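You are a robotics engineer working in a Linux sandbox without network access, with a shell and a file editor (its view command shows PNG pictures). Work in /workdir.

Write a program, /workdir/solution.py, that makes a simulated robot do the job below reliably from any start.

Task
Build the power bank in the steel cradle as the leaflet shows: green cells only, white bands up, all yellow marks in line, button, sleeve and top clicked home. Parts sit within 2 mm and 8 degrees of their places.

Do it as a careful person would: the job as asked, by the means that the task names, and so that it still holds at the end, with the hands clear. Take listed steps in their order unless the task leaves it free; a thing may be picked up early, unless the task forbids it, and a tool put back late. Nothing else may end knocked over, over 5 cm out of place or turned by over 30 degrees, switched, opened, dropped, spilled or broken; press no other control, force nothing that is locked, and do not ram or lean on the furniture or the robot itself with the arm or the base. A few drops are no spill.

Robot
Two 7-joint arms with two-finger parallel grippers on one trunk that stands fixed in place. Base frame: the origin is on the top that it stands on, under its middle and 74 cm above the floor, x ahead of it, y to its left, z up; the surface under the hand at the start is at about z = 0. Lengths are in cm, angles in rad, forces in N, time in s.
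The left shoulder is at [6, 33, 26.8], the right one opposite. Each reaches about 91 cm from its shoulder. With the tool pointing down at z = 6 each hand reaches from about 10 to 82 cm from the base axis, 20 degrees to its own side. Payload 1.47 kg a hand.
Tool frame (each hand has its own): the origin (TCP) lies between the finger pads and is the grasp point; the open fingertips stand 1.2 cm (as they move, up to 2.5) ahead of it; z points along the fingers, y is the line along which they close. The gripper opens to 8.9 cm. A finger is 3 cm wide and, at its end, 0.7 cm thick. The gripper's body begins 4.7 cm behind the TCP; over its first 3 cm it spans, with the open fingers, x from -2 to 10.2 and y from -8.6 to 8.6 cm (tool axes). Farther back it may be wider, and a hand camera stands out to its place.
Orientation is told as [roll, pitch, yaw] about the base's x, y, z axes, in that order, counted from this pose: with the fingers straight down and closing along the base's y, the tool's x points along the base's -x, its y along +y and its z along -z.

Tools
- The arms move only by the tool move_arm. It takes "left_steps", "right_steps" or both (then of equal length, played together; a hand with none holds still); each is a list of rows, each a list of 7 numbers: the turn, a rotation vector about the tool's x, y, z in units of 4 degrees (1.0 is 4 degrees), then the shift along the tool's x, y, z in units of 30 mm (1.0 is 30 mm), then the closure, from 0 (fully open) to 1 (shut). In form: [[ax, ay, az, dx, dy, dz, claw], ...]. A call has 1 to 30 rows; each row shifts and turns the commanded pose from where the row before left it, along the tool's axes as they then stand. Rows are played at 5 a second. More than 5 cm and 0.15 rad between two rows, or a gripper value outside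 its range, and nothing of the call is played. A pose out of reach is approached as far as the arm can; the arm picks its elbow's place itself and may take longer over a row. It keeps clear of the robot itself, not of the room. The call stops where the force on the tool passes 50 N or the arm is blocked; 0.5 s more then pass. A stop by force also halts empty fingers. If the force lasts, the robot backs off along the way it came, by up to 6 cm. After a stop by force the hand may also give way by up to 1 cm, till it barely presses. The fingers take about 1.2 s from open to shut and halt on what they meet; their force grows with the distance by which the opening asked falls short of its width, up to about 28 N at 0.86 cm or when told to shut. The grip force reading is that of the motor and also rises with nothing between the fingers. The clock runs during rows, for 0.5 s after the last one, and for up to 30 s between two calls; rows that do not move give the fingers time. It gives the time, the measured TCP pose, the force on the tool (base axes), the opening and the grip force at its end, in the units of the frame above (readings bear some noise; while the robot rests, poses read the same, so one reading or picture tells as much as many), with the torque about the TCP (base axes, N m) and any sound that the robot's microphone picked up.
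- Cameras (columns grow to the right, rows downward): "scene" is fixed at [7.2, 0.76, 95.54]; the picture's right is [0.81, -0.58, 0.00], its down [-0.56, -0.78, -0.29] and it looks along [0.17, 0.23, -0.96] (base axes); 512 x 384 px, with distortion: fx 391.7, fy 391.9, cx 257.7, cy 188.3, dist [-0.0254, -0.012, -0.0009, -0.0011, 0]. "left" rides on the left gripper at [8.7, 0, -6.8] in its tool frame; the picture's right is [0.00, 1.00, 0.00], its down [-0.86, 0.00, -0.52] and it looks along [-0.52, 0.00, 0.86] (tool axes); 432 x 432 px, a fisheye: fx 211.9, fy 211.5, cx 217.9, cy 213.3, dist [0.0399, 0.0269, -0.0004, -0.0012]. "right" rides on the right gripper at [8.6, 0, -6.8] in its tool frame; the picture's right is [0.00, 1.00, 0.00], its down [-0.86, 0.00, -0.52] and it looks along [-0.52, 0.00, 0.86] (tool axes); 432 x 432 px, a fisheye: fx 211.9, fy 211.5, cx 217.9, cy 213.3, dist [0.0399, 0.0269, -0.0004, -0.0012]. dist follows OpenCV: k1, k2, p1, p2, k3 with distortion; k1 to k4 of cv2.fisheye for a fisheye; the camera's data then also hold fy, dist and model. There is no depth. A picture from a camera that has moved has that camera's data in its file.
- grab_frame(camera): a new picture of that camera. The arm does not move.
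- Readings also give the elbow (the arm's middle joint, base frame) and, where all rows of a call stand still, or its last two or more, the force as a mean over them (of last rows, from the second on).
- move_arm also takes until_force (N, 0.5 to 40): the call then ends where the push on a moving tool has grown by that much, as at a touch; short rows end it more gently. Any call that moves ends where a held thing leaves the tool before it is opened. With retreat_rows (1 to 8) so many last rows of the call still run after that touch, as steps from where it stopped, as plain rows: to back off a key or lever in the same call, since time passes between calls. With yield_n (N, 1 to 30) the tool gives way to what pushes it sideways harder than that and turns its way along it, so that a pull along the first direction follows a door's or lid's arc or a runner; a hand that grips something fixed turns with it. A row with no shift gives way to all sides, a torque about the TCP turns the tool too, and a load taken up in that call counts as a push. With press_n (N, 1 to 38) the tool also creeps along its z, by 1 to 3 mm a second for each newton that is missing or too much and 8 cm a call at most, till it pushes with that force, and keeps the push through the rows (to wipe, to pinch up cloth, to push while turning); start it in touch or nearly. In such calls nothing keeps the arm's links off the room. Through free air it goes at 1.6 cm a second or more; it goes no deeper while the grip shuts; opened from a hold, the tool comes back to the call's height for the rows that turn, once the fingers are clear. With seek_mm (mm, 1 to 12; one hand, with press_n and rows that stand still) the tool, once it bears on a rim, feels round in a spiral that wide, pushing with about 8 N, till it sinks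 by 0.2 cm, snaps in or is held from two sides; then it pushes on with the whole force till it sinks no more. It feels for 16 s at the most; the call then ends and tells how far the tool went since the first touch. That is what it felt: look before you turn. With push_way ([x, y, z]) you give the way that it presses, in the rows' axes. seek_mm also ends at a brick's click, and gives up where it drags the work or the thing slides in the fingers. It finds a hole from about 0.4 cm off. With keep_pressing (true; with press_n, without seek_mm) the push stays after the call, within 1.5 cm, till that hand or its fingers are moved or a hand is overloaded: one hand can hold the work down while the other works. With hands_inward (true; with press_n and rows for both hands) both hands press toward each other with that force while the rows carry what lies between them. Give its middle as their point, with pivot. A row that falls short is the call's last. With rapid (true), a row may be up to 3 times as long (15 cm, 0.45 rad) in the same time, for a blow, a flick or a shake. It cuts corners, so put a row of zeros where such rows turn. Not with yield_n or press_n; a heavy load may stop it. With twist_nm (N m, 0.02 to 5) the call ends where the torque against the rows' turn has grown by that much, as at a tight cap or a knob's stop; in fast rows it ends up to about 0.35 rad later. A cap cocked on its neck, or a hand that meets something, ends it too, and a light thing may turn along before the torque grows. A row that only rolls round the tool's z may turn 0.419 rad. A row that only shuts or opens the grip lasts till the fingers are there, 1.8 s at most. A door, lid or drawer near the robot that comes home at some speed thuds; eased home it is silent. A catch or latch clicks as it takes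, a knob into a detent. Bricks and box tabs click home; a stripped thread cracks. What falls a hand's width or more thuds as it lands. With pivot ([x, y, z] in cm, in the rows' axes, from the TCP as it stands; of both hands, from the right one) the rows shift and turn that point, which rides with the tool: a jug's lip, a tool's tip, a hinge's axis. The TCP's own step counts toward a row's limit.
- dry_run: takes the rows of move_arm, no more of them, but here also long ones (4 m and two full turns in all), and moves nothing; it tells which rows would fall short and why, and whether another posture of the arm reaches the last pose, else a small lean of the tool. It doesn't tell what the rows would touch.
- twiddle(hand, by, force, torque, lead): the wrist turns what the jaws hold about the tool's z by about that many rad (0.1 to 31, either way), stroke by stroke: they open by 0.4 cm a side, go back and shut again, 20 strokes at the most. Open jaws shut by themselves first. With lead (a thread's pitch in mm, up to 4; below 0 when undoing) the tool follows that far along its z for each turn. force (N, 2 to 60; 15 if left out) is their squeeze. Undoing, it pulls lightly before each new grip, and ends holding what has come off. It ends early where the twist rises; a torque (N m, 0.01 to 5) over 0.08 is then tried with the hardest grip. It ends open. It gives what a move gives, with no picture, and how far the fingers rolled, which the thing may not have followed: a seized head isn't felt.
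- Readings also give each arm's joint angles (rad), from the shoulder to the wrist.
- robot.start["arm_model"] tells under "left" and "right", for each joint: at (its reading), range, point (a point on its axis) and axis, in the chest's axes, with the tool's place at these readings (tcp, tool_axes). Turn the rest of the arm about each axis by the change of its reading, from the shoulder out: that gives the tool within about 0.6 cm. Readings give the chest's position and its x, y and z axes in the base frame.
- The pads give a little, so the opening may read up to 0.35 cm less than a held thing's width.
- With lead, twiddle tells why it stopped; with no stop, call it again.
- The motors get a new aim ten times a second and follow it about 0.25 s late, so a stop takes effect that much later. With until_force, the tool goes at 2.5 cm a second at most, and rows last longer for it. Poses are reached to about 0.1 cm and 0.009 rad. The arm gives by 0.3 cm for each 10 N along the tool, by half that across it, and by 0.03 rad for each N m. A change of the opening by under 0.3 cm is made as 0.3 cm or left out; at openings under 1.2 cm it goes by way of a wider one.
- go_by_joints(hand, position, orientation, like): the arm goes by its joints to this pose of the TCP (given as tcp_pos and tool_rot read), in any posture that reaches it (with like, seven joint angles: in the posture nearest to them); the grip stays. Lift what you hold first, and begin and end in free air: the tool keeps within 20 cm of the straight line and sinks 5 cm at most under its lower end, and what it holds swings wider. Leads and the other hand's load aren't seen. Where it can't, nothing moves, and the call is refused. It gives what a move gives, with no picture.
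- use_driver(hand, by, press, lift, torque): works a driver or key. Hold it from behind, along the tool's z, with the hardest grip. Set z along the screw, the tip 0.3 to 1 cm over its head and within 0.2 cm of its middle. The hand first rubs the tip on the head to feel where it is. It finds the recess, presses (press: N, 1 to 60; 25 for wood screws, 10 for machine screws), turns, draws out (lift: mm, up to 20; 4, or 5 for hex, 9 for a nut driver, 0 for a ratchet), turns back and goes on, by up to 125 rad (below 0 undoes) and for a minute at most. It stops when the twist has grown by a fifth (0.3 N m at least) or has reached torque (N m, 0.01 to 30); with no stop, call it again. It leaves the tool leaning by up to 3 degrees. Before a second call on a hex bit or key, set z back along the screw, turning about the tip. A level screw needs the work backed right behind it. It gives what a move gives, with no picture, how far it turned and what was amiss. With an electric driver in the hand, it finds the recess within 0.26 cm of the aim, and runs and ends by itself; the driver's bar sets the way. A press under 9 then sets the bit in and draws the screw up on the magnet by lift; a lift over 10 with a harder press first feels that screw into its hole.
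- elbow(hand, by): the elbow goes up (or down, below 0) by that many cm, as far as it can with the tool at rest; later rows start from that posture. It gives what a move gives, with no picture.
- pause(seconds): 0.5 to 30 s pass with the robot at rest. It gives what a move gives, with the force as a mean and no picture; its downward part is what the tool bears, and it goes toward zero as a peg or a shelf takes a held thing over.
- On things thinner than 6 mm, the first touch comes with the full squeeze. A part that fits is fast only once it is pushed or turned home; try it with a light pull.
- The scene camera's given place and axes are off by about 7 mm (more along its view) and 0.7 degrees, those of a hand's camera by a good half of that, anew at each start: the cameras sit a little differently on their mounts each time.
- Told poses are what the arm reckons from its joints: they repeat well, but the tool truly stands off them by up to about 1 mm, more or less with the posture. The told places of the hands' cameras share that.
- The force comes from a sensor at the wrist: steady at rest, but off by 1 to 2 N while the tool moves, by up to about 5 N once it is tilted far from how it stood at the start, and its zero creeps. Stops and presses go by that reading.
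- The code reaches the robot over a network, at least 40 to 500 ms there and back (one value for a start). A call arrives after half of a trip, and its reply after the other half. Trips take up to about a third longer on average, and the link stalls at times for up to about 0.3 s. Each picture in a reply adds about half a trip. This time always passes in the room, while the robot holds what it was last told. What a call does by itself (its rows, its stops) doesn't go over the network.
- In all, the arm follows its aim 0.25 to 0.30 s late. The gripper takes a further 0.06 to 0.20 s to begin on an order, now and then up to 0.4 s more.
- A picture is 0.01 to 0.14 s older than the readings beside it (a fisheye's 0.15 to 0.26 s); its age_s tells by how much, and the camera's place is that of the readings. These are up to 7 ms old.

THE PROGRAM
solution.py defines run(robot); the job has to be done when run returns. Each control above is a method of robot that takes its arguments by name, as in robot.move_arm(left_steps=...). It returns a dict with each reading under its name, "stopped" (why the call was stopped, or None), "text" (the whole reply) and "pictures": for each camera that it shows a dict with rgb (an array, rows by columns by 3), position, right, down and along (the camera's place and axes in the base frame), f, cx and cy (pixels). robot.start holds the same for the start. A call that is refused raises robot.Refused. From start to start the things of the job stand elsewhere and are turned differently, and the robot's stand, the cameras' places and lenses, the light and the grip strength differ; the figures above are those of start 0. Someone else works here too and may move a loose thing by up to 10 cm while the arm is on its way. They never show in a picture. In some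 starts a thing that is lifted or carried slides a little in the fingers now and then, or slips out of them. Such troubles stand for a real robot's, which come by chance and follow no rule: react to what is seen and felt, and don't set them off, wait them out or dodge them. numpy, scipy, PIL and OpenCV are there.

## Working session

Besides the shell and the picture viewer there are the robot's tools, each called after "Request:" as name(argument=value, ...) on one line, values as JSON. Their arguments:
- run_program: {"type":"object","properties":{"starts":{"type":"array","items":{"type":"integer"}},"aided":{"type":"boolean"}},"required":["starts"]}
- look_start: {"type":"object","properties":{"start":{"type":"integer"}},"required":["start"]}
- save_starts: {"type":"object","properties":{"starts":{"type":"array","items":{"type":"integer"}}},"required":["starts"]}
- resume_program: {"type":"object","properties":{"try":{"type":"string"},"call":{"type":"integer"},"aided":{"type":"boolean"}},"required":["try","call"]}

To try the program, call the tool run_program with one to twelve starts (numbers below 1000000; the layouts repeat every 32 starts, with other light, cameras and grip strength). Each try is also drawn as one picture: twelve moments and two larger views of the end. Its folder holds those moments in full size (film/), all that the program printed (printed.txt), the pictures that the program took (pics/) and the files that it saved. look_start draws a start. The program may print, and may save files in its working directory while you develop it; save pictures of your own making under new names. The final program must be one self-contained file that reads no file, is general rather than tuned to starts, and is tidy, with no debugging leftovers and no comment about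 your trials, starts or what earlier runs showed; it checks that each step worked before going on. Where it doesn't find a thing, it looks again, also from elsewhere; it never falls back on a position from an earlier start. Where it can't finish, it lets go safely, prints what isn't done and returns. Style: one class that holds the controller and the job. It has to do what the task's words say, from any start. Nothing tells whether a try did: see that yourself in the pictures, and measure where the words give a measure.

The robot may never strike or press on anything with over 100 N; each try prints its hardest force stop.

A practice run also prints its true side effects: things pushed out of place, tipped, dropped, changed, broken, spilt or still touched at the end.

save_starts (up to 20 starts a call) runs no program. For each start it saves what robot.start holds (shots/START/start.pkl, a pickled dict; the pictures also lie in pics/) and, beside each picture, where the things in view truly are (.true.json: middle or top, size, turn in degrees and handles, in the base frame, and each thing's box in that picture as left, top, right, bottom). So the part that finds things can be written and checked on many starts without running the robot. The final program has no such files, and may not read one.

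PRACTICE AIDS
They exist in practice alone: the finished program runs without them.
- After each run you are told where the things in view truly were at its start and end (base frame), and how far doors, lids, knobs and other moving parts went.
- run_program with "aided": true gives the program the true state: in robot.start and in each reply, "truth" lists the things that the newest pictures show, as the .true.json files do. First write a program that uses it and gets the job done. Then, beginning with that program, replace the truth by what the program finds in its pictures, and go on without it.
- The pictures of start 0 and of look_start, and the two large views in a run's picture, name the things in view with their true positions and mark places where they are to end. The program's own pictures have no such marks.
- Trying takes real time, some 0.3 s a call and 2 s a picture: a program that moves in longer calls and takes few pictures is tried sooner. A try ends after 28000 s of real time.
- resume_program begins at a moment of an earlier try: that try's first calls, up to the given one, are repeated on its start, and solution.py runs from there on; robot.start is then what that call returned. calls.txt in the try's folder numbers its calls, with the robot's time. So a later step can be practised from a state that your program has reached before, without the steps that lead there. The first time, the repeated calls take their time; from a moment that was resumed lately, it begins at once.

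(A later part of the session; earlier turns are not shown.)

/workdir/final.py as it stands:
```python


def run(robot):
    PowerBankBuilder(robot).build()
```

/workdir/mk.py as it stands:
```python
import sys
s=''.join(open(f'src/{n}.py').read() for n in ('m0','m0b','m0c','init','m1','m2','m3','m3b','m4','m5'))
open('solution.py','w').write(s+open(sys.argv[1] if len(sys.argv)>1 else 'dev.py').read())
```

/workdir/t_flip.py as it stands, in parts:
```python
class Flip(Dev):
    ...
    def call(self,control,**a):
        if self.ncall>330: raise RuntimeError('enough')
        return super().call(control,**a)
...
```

```bash
cd /workdir; for s in 6003 6011; do echo "#### $s"; grep -v "look_for\|route\|move_arm\|held s\|== take\|LOSE cell" runs/035_start$s/dev.txt | cut -c1-175 | head -44; done
```

```text
#### 6003
[1 t7 p0] HAND left
[1 t7 p0] SAB plan 0 /workdir/runs/035_start6003
[7 t22 p2]   turning left button err [ 0.   -0.11 -0.05] 0.0 tilt 0/0 lean 0 -> 63 w 1.2 worth 4.1 room 1.9 q5 -0.4 cpu 8.9
[18 t52 p5] LOSE button [-20.58  -0.8    0.55] 4 
[18 t52 p5] SAB setback the button is not where it was
[33 t81 p9]   turning left button err [ 0.01  0.08 -0.05] 0.0 tilt 0/0 lean 0 -> 63 w 1.2 worth 4.3 room 4.0 q5 -0.3 cpu 1.4
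[58 t127 p13] LOSE button [  6.39 -14.14   0.88] 0 button err [ 18.37 -14.94   0.28] 0.0 tilt 63/0
[60 t128 p14]   put down [  6.82 -12.58  11.23] [(array([  6.3, -13.6,   0.6]), 90)]
[60 t128 p14] SAB done button 1.1
[73 t151 p18]   EXAMINED button err [ 0.06 -0.02 -0.05] 0.0 tilt 0/90 -> [('button err [ 0.07  0.01 -0.01] 0.0 tilt 90/90', array([ 0.54, -0.84,  0.  ]), np.float64(0.93), 1)]
[100 t203 p26]   turning left button err [ 0.04 -0.04 -0.01] 0.0 tilt 90/90 lean 0 -> 63 w 1.2 worth 4.3 room 4.0 q5 0.2 cpu 6.1
[124 t251 p30] LOSE button [  6.45 -14.06   1.28] 0 button err [ 0.15 -0.5   0.68] 0.0 tilt 28/90
[126 t252 p31]   put down [  7.73 -13.68  11.2 ] [(array([  6.93, -13.77,   0.6 ]), 180)]
[144 t286 p36]   EXAMINED button err [ 0.05 -0.   -0.13] 0.0 tilt 180/180 -> [('button err [ 0.06  0.03 -0.13] 0.0 tilt 180/180', array([-0., -0., -1.]), np.float64(1.17), 0)]
[144 t286 p36]   turning left button err [ 0.06  0.03 -0.13] 0.0 tilt 180/180 lean 0 -> 63 w 1.2 worth 3.9 room 4.0 q5 0.3 cpu 1.7
[144 t286 p36]   turning right button err [ 0.06  0.03 -0.13] 0.0 tilt 180/180 lean 60 -> -3 w 1.2 worth 2.6 room 1.5 q5 -2.0 cpu 8.4
[168 t345 p40] LOSE button [  6.29 -14.18   0.71] 0 button err [-0.6  -0.41  0.11] 0.0 tilt 117/180
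[170 t346 p41]   put down [  6.71 -12.79  11.17] [(array([  6.47, -13.49,   0.6 ]), 90)]
[193 t392 p48]   EXAMINED button err [ 0.02  0.04 -0.01] 0.0 tilt 90/90 -> [('button err [ 0.02  0.04 -0.01] 0.0 tilt 90/90', array([-0.53,  0.85, -0.  ]), np.float64(1.01), 1
[224 t457 p57]   turning left button err [ 0.02  0.07 -0.01] 0.0 tilt 90/90 lean 0 -> 63 w 1.2 worth 4.2 room 4.0 q5 0.3 cpu 6.1
[248 t509 p61] LOSE button [  6.41 -14.06   0.74] 0 button err [-0.03 -0.64  0.14] 0.0 tilt 27/90
[250 t510 p62]   put down [  6.72 -12.82  11.2 ] [(array([  6.58, -13.57,   0.6 ]), 0)]
[265 t539 p66]   EXAMINED button err [ 0.03 -0.   -0.05] 0.0 tilt 0/0 -> [('button err [ 0.05  0.   -0.05] 0.0 tilt 0/0', array([0., 0., 1.]), np.float64(1.21), 0)]
[265 t539 p66] SAB RECOVERED button err [ 0.05  0.   -0.05] 0.0 tilt 0/0
[266 t548 p66]   turning left top err [ 0.03  0.06 -0.05] 0.0 tilt 0/0 lean -20 -> 70 w 5.0 worth 6.0 room 4.0 q5 -0.3 cpu 3.9
[289 t596 p70] LOSE top [ -5.53 -26.35   2.44] 0 top err [-1.25 -7.62  1.84] 90.3 tilt 90/0
[291 t597 p71]   put down [ -5.42 -28.72  10.9 ] [(array([ -5.49, -26.44,   2.5 ]), 90)]
[291 t597 p71] SAB done top 1.5707963267948966
[304 t626 p75]   turning left top err [ 0.01  0.06 -0.  ] 0.5 tilt 90/90 lean -30 -> 60 w 5.0 worth 5.3 room 4.0 q5 0.7 cpu 7.9
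[329 t686 p79] LOSE top [ -8.45 -26.39   0.49] 0 top err [-2.97 -0.09 -2.01] -179.6 tilt 0/90
[331 t687 p80]   put down [ -8.35 -27.43  11.12] [(array([ -8.38, -26.37,   0.6 ]), 0)]
Traceback (most recent call last):
  File "solution.py", line 2156, in run
    try: j.build()
         ~~~~~~~^^
  File "solution.py", line 2207, in build
    try: self.carry_out()
         ~~~~~~~~~~~~~~^^
  File "solution.py", line 1827, in carry_out
    self.fetch(step)
    ~~~~~~~~~~^^^^^^
  File "solution.py", line 1673, in fetch
    thing = self.locate(step)
  File "solution.py", line 1351, in locate
#### 6011
[2 t6 p0] HAND left
[2 t6 p0] SAB plan 2 /workdir/runs/035_start6011
[12 t27 p3]   turning left button err [ 0.07 -0.03 -0.05] 0.0 tilt 0/0 lean 0 -> 63 w 1.2 worth 4.5 room 4.0 q5 0.1 cpu 3.4
[36 t72 p7] LOSE button [  5.97 -20.36   0.83] 0 button err [ 3.24 -6.51  0.23] 0.0 tilt 63/1
[38 t73 p8]   put down [  5.57 -21.91  11.21] [(array([  6.39, -20.78,   0.6 ]), 90)]
[38 t73 p8] SAB done button 1.1
[52 t95 p12]   EXAMINED button err [ 0.1  -0.01 -0.05] 0.0 tilt 0/90 -> [('button err [ 0.07  0.06 -0.01] 0.0 tilt 90/90', array([-0.54,  0.84, -0.  ]), np.float64(1.17), 1)]
[55 t103 p13]   turning left button err [ 0.08  0.07 -0.01] 0.0 tilt 90/90 lean 0 -> 63 w 1.2 worth 4.1 room 4.0 q5 0.2 cpu 8.3
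[81 t160 p17] LOSE button [  5.99 -20.29   0.77] 0 button err [-0.45  0.44  0.17] 0.0 tilt 27/90
[83 t161 p18]   put down [  5.71 -21.57  11.24] [(array([  5.94, -20.81,   0.6 ]), 0)]
[97 t185 p22]   EXAMINED button err [ 0.1  -0.04 -0.05] 0.0 tilt 0/0 -> [('button err [ 0.07 -0.02 -0.05] 0.0 tilt 0/0', array([0., 0., 1.]), np.float64(1.21), 0)]
[97 t185 p22] SAB RECOVERED button err [ 0.07 -0.02 -0.05] 0.0 tilt 0/0
[102 t198 p23]   turning NONE left cap err [-0.01 -0.04 -0.  ] -0.2 tilt 0/0 [-14.62   7.5    0.45] cpu 0.2
[102 t198 p23] SAB none cap
[102 t198 p23] END 1 cpu 72 MB 857 mount [0.   0.27 0.27]
```

```bash
cd /workdir && sed -i "s/^        plans=.*/        plans=[[('cap',1.92),('top',1.92)],[('cap',1.92),('top',1.92)],[('cap',1.92),('top',1.92)]]/; s/self.ncall>330/self.ncall>280/" t_flip.py; python3 mk.py; cat t_flip.py >> solution.py
```

```text
(no output)
```

Request:
run_program(starts=[6005,6009], aided=true)

```text
start 6005: the program ran to its end; ended at 674 s after 281 calls; force stops 0; side effects: pb contacts is still touched; picture: runs/036_start6005/film.png
truly, at the start (base frame, cm): black cell shell middle [12.1, 6.4, 1.8], turned 46.0 degrees; green cell middle [24.8, 5.5, 3.3], turned -93.0 degrees; green cell middle [44.1, 8.0, 3.3], turned -59.0 degrees; green cell middle [29.2, 17.6, 3.3], turned 139.0 degrees; green cell middle [27.7, -0.8, 3.3], turned -132.0 degrees; white contact cap middle [43.0, 20.8, 0.8], turned 12.0 degrees; blue charge board middle [23.4, 21.9, 0.8], turned 47.0 degrees; orange button middle [23.9, 39.7, 0.6], turned -163.0 degrees; teal sleeve middle [38.2, 41.9, 2.7], turned -113.0 degrees; black top cap middle [10.6, 16.8, 0.6], turned -18.0 degrees; steel cradle middle [32.6, 27.0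, 1.2], turned -90.0 degrees; rusty cell middle [33.4, 9.0, 3.8], turned -90.0 degrees; bench meter middle [46.1, -13.5, 4.0], turned -90.0 degrees; power bank leaflet middle [58.0, 21.5, 13.3], turned -90.0 degrees; yellow test plug middle [34.1, 2.6, 0.6], turned -90.0 degrees; yellow test plug middle [34.1, -8.6, 0.6], turned -90.0 degrees
truly, at the end (base frame, cm): black cell shell middle [12.1, 6.4, 1.8], turned 46.0 degrees; green cell middle [24.8, 5.5, 3.3], turned -93.0 degrees; green cell middle [44.1, 8.0, 3.3], turned -59.0 degrees; green cell middle [29.2, 17.6, 3.3], turned 139.0 degrees; green cell middle [27.7, -0.8, 3.3], turned -132.0 degrees; white contact cap middle [24.9, 52.3, 9.2], turned 4.0 degrees; blue charge board middle [23.4, 21.9, 0.8], turned 47.0 degrees; orange button middle [24.0, 39.9, 0.5], turned -163.0 degrees; teal sleeve middle [38.2, 41.9, 2.7], turned -113.0 degrees; black top cap middle [10.6, 16.8, 0.6], turned -18.0 degrees; steel cradle middle [32.6, 27.0, 1.2], turned -90.0 degrees; wooden cell stand middle [29.1, 9.0, 1.1], turned -90.0 degrees; rusty cell middle [33.4, 9.0, 3.8], turned -90.0 degrees; power bank leaflet middle [58.0, 21.5, 13.3], turned -90.0 degrees
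stack 1 setbacks 2

start 6009: the program ran to its end; ended at 213 s after 79 calls; force stops 0; side effects: none; picture: runs/036_start6009/film.png
truly, at the start (base frame, cm): black cell shell middle [30.6, 39.2, 1.8], turned -30.0 degrees; green cell middle [64.0, 22.0, 3.3], turned 76.0 degrees; green cell middle [67.5, 27.2, 3.3], turned 105.0 degrees; green cell middle [38.3, 42.1, 3.3], turned -127.0 degrees; green cell middle [56.8, 15.5, 3.3], turned -73.0 degrees; white contact cap middle [71.1, 34.5, 0.8], turned -103.0 degrees; blue charge board middle [54.2, 53.2, 0.8], turned -69.0 degrees; orange button middle [52.7, 16.9, 0.6], turned -135.0 degrees; teal sleeve middle [68.1, 48.0, 2.7], turned 112.0 degrees; black top cap middle [43.1, 38.0, 0.6], turned -109.0 degrees; wiring chart middle [38.9, -27.6, 14.0], turned -135.0 degrees; phone tester middle [18.1, -25.9, 4.7], turned -135.0 degrees; bench supply middle [27.6, -16.3, 4.0], turned -135.0 degrees; bench meter middle [37.2, -6.8, 4.0], turned -135.0 degrees; steel cradle middle [56.3, 31.4, 1.2], turned -135.0 degrees; red test plug middle [17.5, -9.6, 0.6], turned -135.0 degrees
truly, at the end (base frame, cm): black cell shell middle [30.6, 39.2, 1.8], turned -30.0 degrees; green cell middle [64.0, 22.0, 3.3], turned 76.0 degrees; green cell middle [67.5, 27.2, 3.3], turned 105.0 degrees; green cell middle [38.3, 42.1, 3.3], turned -127.0 degrees; green cell middle [56.8, 15.5, 3.3], turned -73.0 degrees; white contact cap middle [71.1, 34.5, 0.8], turned -103.0 degrees; blue charge board middle [54.2, 53.2, 0.8], turned -69.0 degrees; teal sleeve middle [68.1, 48.0, 2.7], turned 112.0 degrees; black top cap middle [48.6, 44.7, 0.6], turned 102.0 degrees; steel cradle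 middle [56.3, 31.4, 1.2], turned -135.0 degrees; power bank leaflet middle [74.6, 14.3, 13.3], turned -134.0 degrees; rusty cell middle [44.1, 18.1, 3.8], turned -135.0 degrees; wooden cell stand middle [41.1, 21.1, 1.1], turned -135.0 degrees; yellow test plug middle [40.1, 13.1, 0.6], turned -135.0 degrees; wiring chart middle [38.9, -27.6, 14.0], turned -135.0 degrees; bench supply middle [27.6, -16.3, 4.0], turned -135.0 degrees
stack 1 setbacks 0
```

```bash
cd /workdir; for s in 6005 6009; do echo "#### $s"; grep -v "look_for\|route\|held s\|== take\|LOSE cell" runs/036_start$s/dev.txt | cut -c1-165 | head -40; done
```

```text
#### 6005
[2 t10 p0] HAND left
[2 t10 p0] SAB plan 2 /workdir/runs/036_start6005
[16 t46 p4]   turning left cap err [ 0.17  0.21 -0.  ] -0.5 tilt 0/0 lean -40 -> 70 w 4.45 worth 5.2 room 4.0 q5 1.1 cpu 3.7
[45 t116 p8] LOSE cap [-18.91  -1.97   1.82] 0 cap err [-24.63 -12.57   0.9 ] -29.3 tilt 110/0
[47 t118 p9]   put down [-15.96  -3.07  10.94] [(array([-15.95,  -3.53,   0.8 ]), 169)]
[47 t118 p9] SAB done cap 1.92
[58 t142 p11]   turning left cap err [ 0.13 -0.01  0.3 ] 0.6 tilt 180/169 lean -40 -> 70 w 4.45 worth 5.4 room 3.5 q5 2.2 cpu 10.7
[58 t142 p11]   turning right cap err [ 0.13 -0.01  0.3 ] 0.6 tilt 180/169 lean -30 -> -30 w 4.45 worth -0.7 room 0.5 q5 -0.6 cpu 10.6
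[69 t183 p13] LOSE cap [-15.81  -3.55   1.1 ] 4 cap err [ 0.12 -0.05  0.3 ] 1.1 tilt 180/169
Setback: the cap is not where it was.
[84 t214 p16]   turning left cap err [ 0.2  -0.07  0.3 ] -1.4 tilt 180/169 lean 70 -> -40 w 4.45 worth 5.1 room 0.6 q5 -0.8 cpu 8.2
[84 t214 p16]   turning right cap err [ 0.2  -0.07  0.3 ] -1.4 tilt 180/169 lean 30 -> 30 w 4.45 worth -1.2 room 0.2 q5 -0.6 cpu 9.5
[113 t289 p20]     move_arm  tcp [-5.04 10.67  2.98] foot 2.24 F [-0.4 -0.2  1.2] op 4.56 ['stopped in row 12 (left hand): touch']
[114 t290 p20]     move_arm  tcp [-5.08 10.58  2.98] foot 2.24 F [-0.5  0.3  1.2] op 4.56 ['stopped in row 3 (left hand): touch']
[117 t295 p20] LOSE cap [-6.86 10.23  2.4 ] 0 cap err [ 9.08 13.79  1.6 ] -151.5 tilt 70/169
[119 t297 p21]   put down [-5.18 10.54 11.34] [(array([-10.26,   9.19,   0.8 ]), 169)]
[165 t419 p28]   turning left cap err [0.1  0.05 0.3 ] 0.5 tilt 180/169 lean 0 -> 0 w 4.45 worth 1.3 room 3.8 q5 0.1 cpu 6.1
[165 t419 p28]   turning NONE right cap err [0.1  0.05 0.3 ] 0.5 tilt 180/169 [-10.19   9.19   1.1 ] cpu 2.2
[183 t466 p32]     move_arm  tcp [-6.99 10.13  2.73] foot 1.57 F [-0.7  0.4  0.6] op 4.52 ['stopped in row 10 (left hand): touch']
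[184 t468 p32]     move_arm  tcp [-7.   10.16  2.72] foot 1.56 F [-0.8  0.2  1. ] op 4.52 ['stopped in row 3 (left hand): touch']
[187 t473 p32] LOSE cap [-6.97 10.09  1.11] 0 cap err [3.48 0.75 0.31] -31.2 tilt 180/170
[189 t474 p33]   put down [-7.01 10.18 11.02] [(array([-7.14, 10.07,  0.8 ]), 169)]
[193 t481 p34]   turning left cap err [0.16 0.03 0.3 ] 89.2 tilt 180/169 lean -40 -> 70 w 4.45 worth 5.9 room 3.7 q5 -0.7 cpu 8.4
Setback: the cap is not where it was.
[221 t545 p42]   turning left cap err [-0.27  0.    0.3 ] 86.0 tilt 180/169 lean -40 -> 70 w 4.45 worth 5.9 room 4.0 q5 0.0 cpu 6.2
[248 t611 p46]     move_arm  tcp [-19.68  -7.91   2.37] foot 2.00 F [-1.2 -0.8  3. ] op 4.52 ['stopped in row 11 (left hand): touch']
[249 t612 p46]     move_arm  tcp [-19.67  -7.97   2.35] foot 1.98 F [-0.7  0.   0.8] op 4.52 ['stopped in row 3 (left hand): touch']
[252 t618 p46] LOSE cap [-21.84  -7.93   2.13] 0 cap err [-14.59 -18.15   1.33] 87.5 tilt 70/171
[254 t619 p47]   put down [-19.69  -7.94  10.87] [(array([-25.43,  -7.8 ,   0.8 ]), 169)]
[262 t634 p48]   turning left cap err [0.09 0.1  0.3 ] 177.6 tilt 180/169 lean 65 -> -45 w 4.45 worth 5.3 room 1.1 q5 -0.9 cpu 5.4
[274 t664 p50]     move_arm  tcp [-22.74  -7.63   2.63]  F [-0.5 -0.2  1.3] op 5.8 ['stopped in row 9 (left hand): touch']
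Traceback (most recent call last):
  File "solution.py", line 2156, in run
    try: j.build()
         ~~~~~~~^^
  File "solution.py", line 2207, in build
    try: self.carry_out()
         ~~~~~~~~~~~~~~^^
  File "solution.py", line 1832, in carry_out
    self.put_down(step)
#### 6009
[2 t10 p0] HAND left
[2 t10 p0] SAB plan 0 /workdir/runs/036_start6009
[16 t49 p4]   turning NONE left cap err [ 0.01  0.14 -0.  ] -0.2 tilt 0/0 [-12.73   8.36   0.45] cpu 0.6
[16 t49 p4] SAB none cap
[16 t49 p4]   turning left top err [ 0.05 -0.01 -0.05] 0.4 tilt 0/0 lean 70 -> -40 w 5.0 worth 4.5 room 0.7 q5 0.6 cpu 6.6
[38 t108 p8]     move_arm  tcp [ -1.49 -10.85   4.61] foot 2.68 F [-0.4  0.7  0.7] op 5.0 ['stopped in row 11 (left hand): touch']
[39 t110 p8]     move_arm  tcp [ -1.46 -10.86   4.6 ] foot 2.66 F [-0.4  0.4  0.5] op 5.0 ['stopped in row 4 (left hand): touch']
[42 t115 p8] LOSE top [ -3.09 -13.3    2.47] 0 top err [-7.7   0.73  1.87] -149.8 tilt 110/0
[44 t117 p9]   put down [ -1.39 -10.94  11.22] [(array([ -1.75, -11.34,   0.6 ]), 180)]
[44 t117 p9] SAB done top 1.92
[48 t132 p10]   turning left top err [-0.    0.04 -0.07] 0.6 tilt 180/180 lean 65 -> -45 w 5.0 worth 5.4 room 1.7 q5 0.8 cpu 5.5
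[69 t189 p14]     move_arm  tcp [ -4.57 -15.67   4.24] foot 2.22 F [-0.7  0.2  0.5] op 5.0 ['stopped in row 12 (left hand): touch']
[70 t190 p14]     move_arm  tcp [ -4.58 -15.69   4.23] foot 2.21 F [-0.6  0.2  0.8] op 5.0 ['stopped in row 3 (left hand): touch']
[73 t196 p14] LOSE top [ -3.09 -13.39   2.4 ] 0 top err [-1.32 -2.07  1.8 ] 0.3 tilt 70/180
[75 t197 p15]   put down [ -4.58 -15.66  12.32] [(array([ -4.03, -14.87,   0.6 ]), 0)]
[79 t212 p16] SAB RECOVERED top err [ 0.08  0.12 -0.05] -0.7 tilt 0/0
[79 t212 p16] END 1 cpu 81 MB 856 mount [ 0.19 -0.02  0.87]
```

```bash
cd /workdir && ls && wc -l src/*.py final.py && cat src/m5.py
```

```text
G.pkl
all
at.py
body.py
c1.txt
c2.txt
cam.py
cases
chk.py
cover.py
dev.py
dg.py
dr.py
ed.py
ev.py
final.py
gaps.py
geo.py
gs.py
kin.py
lay.py
lib.py
mk.py
mk_test.py
mkflip.py
mont.py
moves.pkl
o0.txt
o1.txt
ov.py
pc.py
pics
resume.json
rp.py
runs
s034.py
seq.py
short.pkl
shots
solution.py
src
src_v15
src_v19
src_v22
src_v24
src_v26
src_v27
src_v28
st.pkl
start0
t1.py
t10.py
t11.py
t12.py
t13.py
t14.py
t2.py
t3.py
t3_0.pkl
t3_1.pkl
t4.py
t5.py
t6.py
t7.py
t8.py
t9.py
t_drop.py
t_flip.py
t_reach.py
t_resume.py
t_self.py
tcol.py
td.py
td2.py
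tgeo.py
tk.py
tmp_a.py
tmp_b.py
tmp_b2.py
tmp_c.py
tmp_d.py
tmp_e.py
tmp_e1.py
tmp_e2.py
tmp_e3.py
tmp_ed.py
tmp_f.py
tmp_g.py
tmp_h.py
tmp_i.py
tmp_j.py
tmp_k.py
tmp_l.py
tmp_list.py
tmp_m.py
tmp_n.py
tmp_o.py
tmp_p.py
tmp_q.py
tmp_r.py
tmp_rp.py
tmp_s.py
tmp_seek.py
tmp_sh.py
tmp_sh2.py
tmp_sh3.py
tmp_slips.py
tmp_vote.py
tv.py
v
x1.py
x2.py
x3.py
x4.py
x5.py
x6.py
x7.py
x8.py
    29 src/init.py
    94 src/m0.py
    28 src/m0b.py
   132 src/m0c.py
   371 src/m1.py
   171 src/m2.py
   296 src/m3.py
    65 src/m3b.py
   691 src/m4.py
   201 src/m5.py
     4 final.py
  2082 total

    # ------------------------------------------------------------------ moving a part elsewhere

    def free_spots(self, thing):
        """Places on the table that are seen to be free and are easy to reach, best first."""
        room = self.box_gaps(self.patches + UP, self.surroundings(0, ignore=[thing]))
        reaches = [np.linalg.norm(self.patches - arm.foot, axis=1) for arm in self.arms.values()]
        own = np.linalg.norm(self.patches - self.arms[self.hand].foot, axis=1)
        x, y, _ = apply(inverse(self.stack[0].pose), self.patches).T
        worth = (np.minimum(room, 8) - 0.4 * np.maximum(32 - np.min(reaches, axis=0), 0)
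                 - 0.3 * np.maximum(own - 62, 0) - 0.3 * np.maximum(-14 - x, 0) - 0.3 * np.maximum(y - 6, 0)
                 - 0.08 * np.linalg.norm(self.patches - self.middle(thing), axis=1) - 5 * self.unseen)
        worth[(room < 4) | (y < -28) | (y > 12) | (x > 15)] = -np.inf
        spots = []
        while len(spots) < 12 and np.isfinite(worth.max()):
            spots.append(self.patches[worth.argmax()])
            worth[np.linalg.norm(self.patches - spots[-1], axis=1) < 5] = -np.inf
        return spots

    def drop_height(self, tool, width):
        """How far above the table a part is to be let go for the gripper's body to stay clear."""
        body = self.hand_spheres(width + 1.4)[0]
        return max(0.0, 0.7 - (apply(tool, body[:, :3])[:, 2] - body[:, 3]).min())

    def putting_plans(self, thing, held, posture):
        """Ways down to free spots for a part so held, best first; held.stand is how it is to stand."""
        world = self.surroundings(held.width + 1.4, ignore=[thing])
        for spot in self.free_spots(thing):
            plans = []
            for yaw in np.arange(12) * np.pi / 6:
                part = self.resting(held.kind, flat_pose(0, 0, yaw) @ held.stand, spot)
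                tool = part @ inverse(held.in_hand)
                tool = pose(self.drop_height(tool, held.width) * UP) @ tool
                height = max(self.headroom(tool, held.width, self.load_of(held)),
                             self.headroom(tool, held.width + 1.4))
                plan = self.plan_way(self.way_down(tool, height), world, posture)
                if plan and plan.room > 0.5:
                    plan.tool = tool
                    plans.append(plan)
            yield from sorted(plans, key=lambda plan: plan.cost)[:2 if held.stand[2, 2] > 0.3 else 8]

    def prospect(self, thing, step):
        """The room, up to 1 cm, for the grip that a part would need next; -1 if there is none."""
        if thing.pose[2, 2] > 0.95:
            grips = self.with_either_hand(self.building_grip, thing, step)
        elif thing.pose[2, 2] > 0.3:  # let go, it tips over onto its foot
            return 1
        else:
            grips = filter(None, (self.plan_grip(thing, option.tool, option.width)
                                  for option in self.leaning_grips(thing)[:12] if option.turn))
        return max((min(grip.room, 1) for grip in grips), default=-1)

    def put_down(self, step):
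        """Sets the held part down on a free spot from which it can be built in, if there is one."""
        held, plans = self.held, []
        for plan in self.putting_plans(held, held, self.joints()):
            self.held = None
            plans.append((self.prospect(Record(kind=held.kind, pose=plan.tool @ held.in_hand), step), plan))
            self.held = held
            if plans[-1][0] == 1:
                break
        if not plans:
            lean = (held.stand @ inverse(held.in_hand))[2, 0]
            ease = held.in_hand[1, :3] * -0.08 * np.sign(lean)
            held.stand = held.stand @ pose(turn=ease)
            raise Setback(f"there is no free spot for the {held.kind.name}")
        plan = max(plans, key=lambda entry: entry[0])[1]
        self.go(plan)
        self.feel_down(pose(1.2 * UP) @ plan.tool, 0.8)
        self.feel_down(pose(-0.5 * UP) @ plan.tool, 0.15)
        held.pose, held.sightings, self.held = self.tool() @ held.in_hand, [], None
        self.sleeve_up = held.pose[:3, 2] if held.kind is SLEEVE else UP
        self.set_fingers(held.width + 1.4)
        self.call("pause", seconds=1.0)
        self.rise()
        self.tumbled.add(held.kind.name)
        self.lose(held, 4.0)
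        self.look()

    def level_closings(self, thing):
        """Level directions along which the fingers could close on a part.

        Each comes with the part's width there, the point to aim at and how low the tips may go.
        """
        kind, (x, y, z) = thing.kind, thing.pose[:3, :3].T
        aim = apply(thing.pose, np.add(kind.hold, 0.5 * UP) if z[2] > 0.95 else kind.middle)
        if kind.round and abs(z[2]) > 0.7:
            ways = [(spin(z, angle) @ x, kind.width, aim, 0) for angle in np.arange(12) * np.pi / 12]
        elif kind.round:
            ways = [(np.cross(z, UP) / np.linalg.norm(z[:2]), kind.width, aim, 0), (z, kind.height, aim, 0)]
        elif kind is BOARD and z[2] > 0.95:  # across the sockets, a finger has to stay above the switch
            ways = [(x, kind.width, aim, 0), (y, 1.5, aim + 0.4 * UP, 0.95)]
        elif kind is BOARD:
            ways = [(x, 3.8, aim, 0), (y, 3.8, aim, 0)]
        else:
            ways = [(x, kind.width, aim, 0), (y, kind.width, aim, 0), (z, kind.height, aim, 0)]
        slope = 0.5 if aim[2] > 4 else 0.3
        return [(side * way, *rest) for way, *rest in ways for side in (1, -1) if abs(way[2]) < slope]

    @staticmethod
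    def righting_turns(thing, closing):
        """Turns about a closing direction after which a part, let go, ends up nearer to upright."""
        kind, up = thing.kind, thing.pose[:3, 2]
        if up[2] > 0.95 or abs(closing @ up) > 0.5:
            return {0.0}
        needed = np.arctan2(np.cross(up, UP) @ closing, up[2])
        slender = kind.height / kind.width
        most = (2.09, 1.92) if slender < 0.6 else (np.pi / 2, 1.1) if slender < 1.4 else (np.pi / 2,)
        ways = (needed, needed - 2 * np.pi * np.sign(needed)) if up[2] < -0.95 else (needed,)
        return {0.0, *(np.clip(way, -turn, turn) for turn in most for way in ways
                       if slender >= 0.6 or abs(way) - turn < 1.27)}

    def leaning_grips(self, thing):
        """Grips that lean this way or that, each with a turn toward upright, best first."""
        grips, feet = [], [arm.foot[:2] for arm in self.arms.values()]
        for closing, width, aim, floor in self.level_closings(thing):
            down = np.cross(closing, np.cross(closing, UP)) / np.linalg.norm(closing[:2])
            straight = pose(aim, np.column_stack([np.cross(closing, down), closing, down]))
            shifts = (0, 1.4, -1.4) if abs(thing.pose[2, 2]) > 0.95 and width > 3.5 else (0,)
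            pads = list(itertools.product((-1.5, 1.5), (-1 - width / 2, 1 + width / 2), [0.4]))
            for turn, lean, shift in itertools.product(self.righting_turns(thing, closing), LEANS, shifts):
                stand, found = pose(turn=closing * turn) @ pose(turn=thing.pose[:3, :3]), []
                handy = (4 * abs(turn) - 0.4 * abs(shift) - floor
                         - max(0, -lean, -lean - turn) - 0.5 * max(0, lean, lean + turn))
                for beside in (0, 0.5, -0.5, 0.9, -0.9, 1.2, -1.2) if -0.9 < lean + turn < 1.33 else ():
                    tool = straight @ pose((shift, 0, 0), (0, lean, 0)) @ pose((beside, 0, 0))
                    put = self.resting(thing.kind, stand, (0, 0, 0)) @ inverse(thing.pose) @ tool
                    depth = min(0.8, *((T[2, 3] - 1.5 * abs(T[2, 0]) - 0.12 - floor) / -T[2, 2]
                                       for T in (tool, put)))
                    apart = np.linalg.norm(apply(tool, pads)[:, None, :2] - feet, axis=2).min()
                    if depth > 0.1:
                        found.append((handy - 0.6 * beside ** 2 - 1.5 * max(0, 9.5 - apart), depth, tool))
                if found:
                    worth, deepest, tool = max(found, key=lambda way: way[0] + 3 * min(way[1], 0.5))
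                    for depth in {deepest, min(deepest, 0.2)}:
                        grip = inverse(thing.pose) @ tool @ pose((0, 0, depth - tip_ahead(width)))
                        put = self.resting(thing.kind, stand, (0, 0, 0)) @ grip
                        drop = self.drop_height(put, width)
                        if drop <= 1.4 * (abs(turn) > 1 and thing.kind.height < 0.6 * thing.kind.width):
                            grips.append(Record(worth=worth + 3 * min(depth, 0.5) - drop, tool=grip, put=put,
                                                width=width, stand=stand, turn=turn))
        return sorted(grips, key=lambda grip: -grip.worth)

    def turning_grip(self, thing):
        """The best grip by which this hand can move a part to a free spot, nearer to upright."""
        grips, can_put = [], {}
        for option in self.leaning_grips(thing):
            if sum(grip.worth > option.worth - 0.2 for grip in grips) > 3:
                break
            way = round(option.put[2, 0], 2), round(option.put[2, 3] * 2)
            grip = can_put.get(way, True) and self.plan_grip(thing, option.tool, option.width)
            if not grip:
                continue
            grip.kind, grip.in_hand, grip.stand = thing.kind, inverse(option.tool), option.stand
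            grip.worth = option.worth - grip.cost / 4 - 1.5 * max(0, 1 - grip.room)
            if way not in can_put:
                can_put[way] = any(self.putting_plans(thing, grip, grip.plan.posture))
            if can_put[way]:
                grips.append(grip)
        return max(grips, key=lambda grip: grip.worth, default=None)

    def pulling_grip(self, thing):
        """The best way for the shut fingertips to draw a low part out of a tight spot."""
        points = apply(thing.pose, thing.kind.hull)
        top, middle = points[:, 2].max(), self.middle(thing)
        if top > 2:
            return None
        ways = spin(UP, np.arange(16) * np.pi / 8)[:, :, 0]
        paths = middle + ways[:, None] * np.linspace(0, 5, 6)[:, None]
        gaps = self.box_gaps(paths, self.surroundings(0, ignore=[thing]))
        for arm in self.arms.values():
            gaps = np.minimum(gaps, np.linalg.norm(paths - arm.foot, axis=2) - 7)
        radius = np.linalg.norm(points - middle, axis=1).max()
        free = (gaps[:, 1:].min(1) > np.minimum(radius + 0.3, gaps[:, 0])) & (gaps[:, -1] > gaps[:, 0] + 1)
        free &= apply(inverse(self.stack[0].pose), paths[:, -1])[:, 1] > -32  # short of the table's edge
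        face, grips = points[points[:, 2] > top - 0.05], []
        slants = [((0, lean, 0), (1.4 * np.sign(lean), 0)) for lean in np.radians((-35, -15, 15, 35, 55))]
        slants += [((lean, 0, 0), (0, -0.6 * np.sign(lean))) for lean in np.radians((-45, -30, 30, 45))]
        for i in sorted(np.flatnonzero(free), key=lambda i: -gaps[i, -1]):
            spot = face.mean(0) + ways[i] * max(0, 0.3 * np.ptp(face @ ways[i]) - 0.4)
            for yaw, (turn, edge) in itertools.product(np.arange(12) * np.pi / 6, slants):
                tool = pose(spot) @ flat_pose(0, 0, yaw) @ pose(turn=TOOL_DOWN) @ pose(turn=turn)
                tool = inverse(thing.pose) @ tool @ pose((*edge, -tip_ahead(0)))
                grip = self.plan_grip(thing, tool, 0, 5 * ways[i])
                if grip:
                    grip.worth = -1.5 + 0.2 * gaps[i, -1] - grip.cost / 4 - 1.5 * max(0, 1 - grip.room)
                    grips.append(grip)
            if sum(grip.room > 0.5 for grip in grips) > 5:
                break
        return max(grips, key=lambda grip: grip.worth, default=None)

    def pull(self, thing, grip):
        """Draws a part over the table, pressing lightly on its top, and looks where it has gone."""
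        goal = self.approach(thing, grip, 0)
        self.feel_down(pose(-0.8 * UP) @ goal, 0.15)
        rows = self.still(4) + self.rows(pose(grip.pull) @ self.tool(), 0.4)
        self.play(rows, press_n=8, push_way=(-self.tool()[2, :3]).tolist())
        self.rise()
        self.lose(thing, 6.0)
        self.set_fingers(7.0)
        self.look()
```

```bash
cd /workdir && cat src/m0c.py && cat t_flip.py
```

```text
def sign(spots, beside, normals, size, colour, contrast, plain=None):
    """Patches that stand out from what lies beside them, or else from a plain shade, and so tell
    which way round a thing is."""
    return Record(spots=np.array(spots, float), beside=np.array(beside or spots, float), size=size,
                  normals=np.array(normals, float), mix=np.array(colour) / contrast, plain=plain)


def yellow_mark(y, z, size, contrast, normal=UP):
    return sign([(-0.2, y, z), (0.2, y, z)], [(-1.2, y, z), (1.2, y, z)], [normal] * 2, size,
                (0, 1, -1), contrast)


def white_band(radius, z, plain_z):
    ring = Rotation.from_rotvec(np.outer(np.arange(12) * np.pi / 6, UP)).apply((1, 0, 0))
    return sign(radius * ring + z * UP, list(radius * ring + plain_z * UP), ring, 0.45, (0, 1, 1), 0.2)


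def hollows(spots, beside, normal, size, contrast, plain=None):
    return sign(spots, beside, [normal] * len(spots), size, (-1, 0, 0), contrast, plain)


def kind(name, solids, lines=(), marks=(), signs=(), cover=(), colour=None, fill=0.9, clear=0.8,
         height=None, sides=1, same_sides=False, tube=False, mouth=0, posts=(), falls=(),
         fallen=(None, None), count=1, width=0, hold=None):
    """What a thing looks like and how it is held.

    fill, clear: the shares of its inside that have its colour, and of its edges that show.
    cover: solids of another colour. sides: how often its outline repeats in a turn (0: round).
    mouth: half the width of an open underside, through which the lines show as windows.
    posts: the tips of pins, too thin to show, on which it may rest.
    falls: the turns by which it may have tipped after a drop; fallen: colour and clear for these.
    hold: where the fingertips go.
    """
    body = solids[0]
    height = height or max(solid.high for solid in solids)
    middle = pose((0, 0, height / 2))
    twins = [flat_pose(0, 0, k * np.pi / 2) for k in range(1 if same_sides else 4)]
    if hold and not cover:
        twins += [middle @ pose(turn=(np.pi, 0, 0)) @ inverse(middle) @ twin for twin in twins]
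    rests = [(np.eye(4), 2 * np.pi / sides if sides else 0)]
    rests += [(pose(turn=fall), np.pi if same_sides else 2 * np.pi) for fall in falls]
    inner = body.middle + body.half * list(itertools.product((-0.6, -0.2, 0.2, 0.6), repeat=3))
    if tube:
        inner[:, :2] *= 0.93 * body.half[0] / np.abs(inner[:, :2]).max(1, keepdims=True)
    hull = np.vstack([np.insert(s.ring, 2, z, axis=1) for s in solids for z in (s.low, s.high)])
    return Record(name=name, solids=solids, shapes=[*solids, *lines, *marks], signs=signs,
                  cover=Record(solids=cover), colour=np.array(colour), fill=fill, clear=clear,
                  fallen=Record(colour=np.array(fallen[0] or colour), clear=fallen[1] or clear),
                  windows=lines if mouth else (), mouth=mouth, height=height, middle=middle[:3, 3],
                  hull=hull, feet=np.vstack([hull, *posts]), inner=inner, round=not sides, twins=twins,
                  rests=rests, count=count, width=width, hold=hold)


def looks(kind, turn):
    """The colour of a kind and the share of its edges that show, when it is so turned."""
    return kind if turn[2, 2] > 0.7 else kind.fallen


# Colours are ranges of brightness, redness and blueness, as logarithms relative to the table.
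ANY, GREY_RED, GREY_BLUE = (-9, 9), (-0.16, 0.08), (0.06, 0.45)
ON_ITS_SIDE, FACE_DOWN = [(np.pi / 2, 0, 0)], [(np.pi, 0, 0)]
ON_AN_EDGE = [(np.pi / 2, 0, 0), (0, np.pi / 2, 0), (-np.pi / 2, 0, 0), (0, -np.pi / 2, 0)]
CRADLE = kind("cradle", [prism(0, 0, 0, 1.6, 4.76, corner=0.75), prism(0, 0, 1.6, 2.45, 3.16)],
              lines=[flat(0, 0, 2.45, 2.7)], marks=[flat(0, -4, 1.6, 0.7, 0.3)],
              signs=[yellow_mark(-4, 1.6, 0.6, 0.25)],
              colour=[(-1.3, 0.5), GREY_RED, GREY_BLUE], clear=0.65, sides=4)
WELLS = list(itertools.product((1.05, -1.05), repeat=2))
SHELL = kind("shell", [prism(0, 0, 0, 2.55, 2.47, corner=0.38), prism(0, 0, 2.55, 3.55, 2.27)],
             lines=[flat(0, 0, 3.55, 2.08)], marks=[prism(0, -2.5, 1.1, 2.35, 0.5, 0.02)],
             signs=[yellow_mark(-2.5, 1.6, 1.0, 0.2, (0, -1, 0)),
                    hollows([(x, y, 3.55) for x, y in WELLS], None, UP, 1.5, 0.4, plain=(-1.5, 0, 0))],
             colour=[(-9, -1.2), (-0.27, 9), (-0.05, 9)], clear=0.62, height=3.6, sides=4,
             falls=ON_ITS_SIDE, width=5.0, hold=(0, 0, 1.6))
CELL = kind("cell", [disc(0, 0, 0, 6.4, 0.88)],
            lines=[flat(0, 0, 6.4, 0.52, corner=0.52)], marks=[disc(0, 0, 5.43, 5.89, 0.89)],
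            signs=[white_band(0.89, 5.66, 4.6)],
            colour=[ANY, (-9, -0.2), (-9, -0.1)], height=6.5, sides=0, same_sides=True,
            falls=ON_ITS_SIDE, count=4, width=1.8, hold=(0, 0, 5.2))
CAP = kind("cap", [prism(0, 0, 0, 0.9, 2.23, corner=0.2)],
           lines=[flat(0.7, 0, 0.9, 0.3, 1.3), flat(-0.7, 0, 0.9, 0.3, 1.3)],
           marks=[flat(0, -2.08, 0.9, 0.5, 0.15)], signs=[yellow_mark(-2.05, 0.9, 0.35, 0.08)],
           colour=[(-0.45, 9), GREY_RED, (0.05, 0.45)], fill=0.8, sides=2,
           posts=[(1.4, 1.4, 1.55), (-1.4, -1.4, 1.55)], falls=FACE_DOWN, fallen=(None, 0.66),
           width=4.45, hold=(0, 0, 0.15))
SOCKETS = prism(-0.4, 0.85, 0.2, 1.5, 1.28, 0.76, 0.2)
BOARD = kind("board", [prism(0, 0, 0, 0.14, 1.9, corner=0.3), SOCKETS], cover=[SOCKETS],
             lines=[flat(1.4, 1.4, 0.14, 0.2, corner=0.2), flat(-1.4, -1.4, 0.14, 0.2, corner=0.2)],
             marks=[flat(0, -1.74, 0.14, 0.5, 0.18)], signs=[yellow_mark(-1.72, 0.14, 0.36, 0.2)],
             colour=[ANY, (-9, -0.09), (0.27, 9)], fill=0.55,
             falls=FACE_DOWN + [(-1.78, 0, 0), (0, -1.73, 0)], width=2.6, hold=(-0.4, 0.85, 0.6))
BUTTON = kind("button", [disc(0, 0, 0, 1.02, 0.59)],
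              signs=[hollows([(0, 0, 0)] * 2, [(0.44, 0, 0), (0, 0.44, 0)], -UP, 0.5, 0.25)],
              colour=[ANY, (0.25, 9), (-9, -0.1)], height=1.1, sides=0, same_sides=True,
              falls=ON_ITS_SIDE, width=1.2, hold=(0, 0, 0.2))
SLEEVE = kind("sleeve", [prism(0, 0, 0, 5.32, 2.5, corner=0.44)], tube=True,
              lines=[flat(0, 0, 5.32, 2.33, corner=0.28)],
              colour=[ANY, (-9, -0.35), (-0.1, 0.35)], fill=0.7, clear=0.75, height=5.4, sides=4,
              same_sides=True, falls=ON_ITS_SIDE, width=5.0, hold=(0, 0, 3.4))
TOP = kind("top", [prism(0, 0, 0.45, 1.08, 2.5, corner=0.44), prism(0, 0, 0, 0.45, 2.29, corner=0.2)],
           lines=[flat(-0.4, 0.86, 1.08, 1.45, 0.89), flat(0, -0.78, 1.08, 0.75, corner=0.75)],
           marks=[flat(0, -2.1, 1.08, 0.62, 0.2)], signs=[yellow_mark(-2.1, 1.08, 0.4, 0.2)],
           colour=[(-1.7, -0.4), GREY_RED, GREY_BLUE], fill=0.5, height=1.1, mouth=2.1,
           falls=FACE_DOWN + ON_AN_EDGE, fallen=([(-9, -0.5), (-0.2, 0.1), (-0.1, 0.45)], 0.64),
           width=5.0, hold=(0, 0, 0.3))
PARTS = [SHELL, CELL, CAP, BOARD, BUTTON, SLEEVE, TOP]

# The fixed bench in the cradle's frame: two walls, the cell stand, its rusty cell, two instruments.
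BENCH = kind("bench", [prism(-33.3, 0, 0, 150, 5, 150), prism(0, 42, 0, 150, 150, 5),
                       prism(18, -3.5, 0, 2.2, 2, 10.8), prism(18, 0.8, 0, 7.1, 0.9, 0.9),
                       prism(54, 13.5, 0, 9.4, 19.5, 5.5), prism(54, 29.4, 0, 28, 21, 7.8)])
LEAFLET = kind("leaflet", [prism(0, 0.15, 0, 29.5, 21, 0.15), prism(0, 0, 9, 30, 21, 1.2)])
LEAFLET_LEAN = pose(turn=(-0.44, 0, 0))
LEAFLET_LINES = np.array(list(itertools.product(np.arange(13, 18.1, 0.25), np.radians(range(-4, 5)))))
LEAFLET_SHIFTS = np.arange(-7, 7.1, 0.5)


def step(part, on, seat, rim, let_go=None, turns=(0,), click=False, fingertips=None):
    """A step of the leaflet. Heights are those of the part's foot: where it would meet a rim and
    where it is let go. fingertips: their opening, if the part is pushed home after letting go."""
    return Record(kind=part, on=on, seat=pose(seat), rim=rim, let_go=let_go or seat[2],
                  turns=np.radians(turns), click=click, fingertips=fingertips)


STEPS = [
    step(SHELL, CRADLE, (0, 0, 1.6), 2.45),
    *(step(CELL, SHELL, (x, y, 1.9), 5.2, 3.6, range(0, 360, 45)) for x, y in WELLS),
    step(CAP, SHELL, (0, 0, 7.7), 8.4),
    step(BOARD, CAP, (0, 0, 8.65), 9.3),
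    step(BUTTON, BOARD, (0, -0.78, 9.2), 9.7, 9.35, (90,), click=True),
    step(SLEEVE, CAP, (0, 0, 4.2), 8.7, 4.35, (0, 90, 180, 270), click=True, fingertips=4.2),
    step(TOP, SLEEVE, (0, 0, 9.1), 9.9, 9.55, click=True, fingertips=3.7)]

class Flip(Dev):
    """tips parts over, then lets the program find and right them"""
    force_turn=0
    def righting_turns(self,thing,closing):
        if not self.force_turn: return super().righting_turns(thing,closing)
        return {self.force_turn,-self.force_turn} if abs(closing@thing.pose[:3,2])<0.5 else set()
    def level_closings(self,thing):
        if self.force_turn and thing.kind is BOARD:
            aim=apply(thing.pose,(0,0,0.4)); return [(s*w,3.8,aim,0) for w in thing.pose[:3,:2].T for s in (1,-1)]
        return super().level_closings(thing)
    def sabotage(self,step,turn):
        for attempt in range(4):
            try:
                self.check_hold(); self.rise()
                if not self.held:
                    thing=self.find(step.kind); self.force_turn=turn
                    try: g=self.turning_grip(thing)
                    finally: self.force_turn=0
                    if not g or g.stand[2,2]>0.9: self.say('SAB none',step.kind.name); return False
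                    for _ in range(4-self.views_taken[self.hand]):
                        self.look_for(np.array([self.middle(t)+t.kind.height*UP for t in self.loose]),np.ones(len(self.loose)))
                    self.failed_grips.append(g.goal); self.take(thing,g)
                self.prospect=lambda *a:1
                try: self.put_down(step)
                finally: del self.prospect
                self.say('SAB done',step.kind.name,turn); return True
            except Setback as e: self.say('SAB setback',e)
    def take(self,thing,grip):
        if grip.tries and not self.force_turn:
            self.say('SAB RECOVERED',self.err(thing)); raise StopIteration
        super().take(thing,grip)
    def call(self,control,**a):
        if self.ncall>280: raise RuntimeError('enough')
        return super().call(control,**a)
    def steps_left(self): return [self.step]
    def build(self):
        self.get_ready()
        plans=[[('cap',1.92),('top',1.92)],[('cap',1.92),('top',1.92)],[('cap',1.92),('top',1.92)]]
        import os,re
        k=int(self.robot.start['pictures']['left']['rgb'].sum())%3
        try: k=int(re.findall(r'start(\d+)',os.getcwd())[-1])%3
        except Exception: pass
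        self.say('SAB plan',k,os.getcwd())
        for name,turn in plans[k]:
            step=self.step=next(s for s in STEPS if s.kind.name==name)
            if not self.sabotage(step,turn): continue
            try: self.carry_out()
            except StopIteration: pass
            except Setback as e: self.say('SAB FAILED',e); self.withdraw(); self.change_hands(); self.loose=[t for t in self.loose if t.kind is not step.kind]; step.kind.count=0
    def seat_of(self,step): return self.stack[0].pose@step.seat
    def stack_top(self): return 10
Dev=Flip
```

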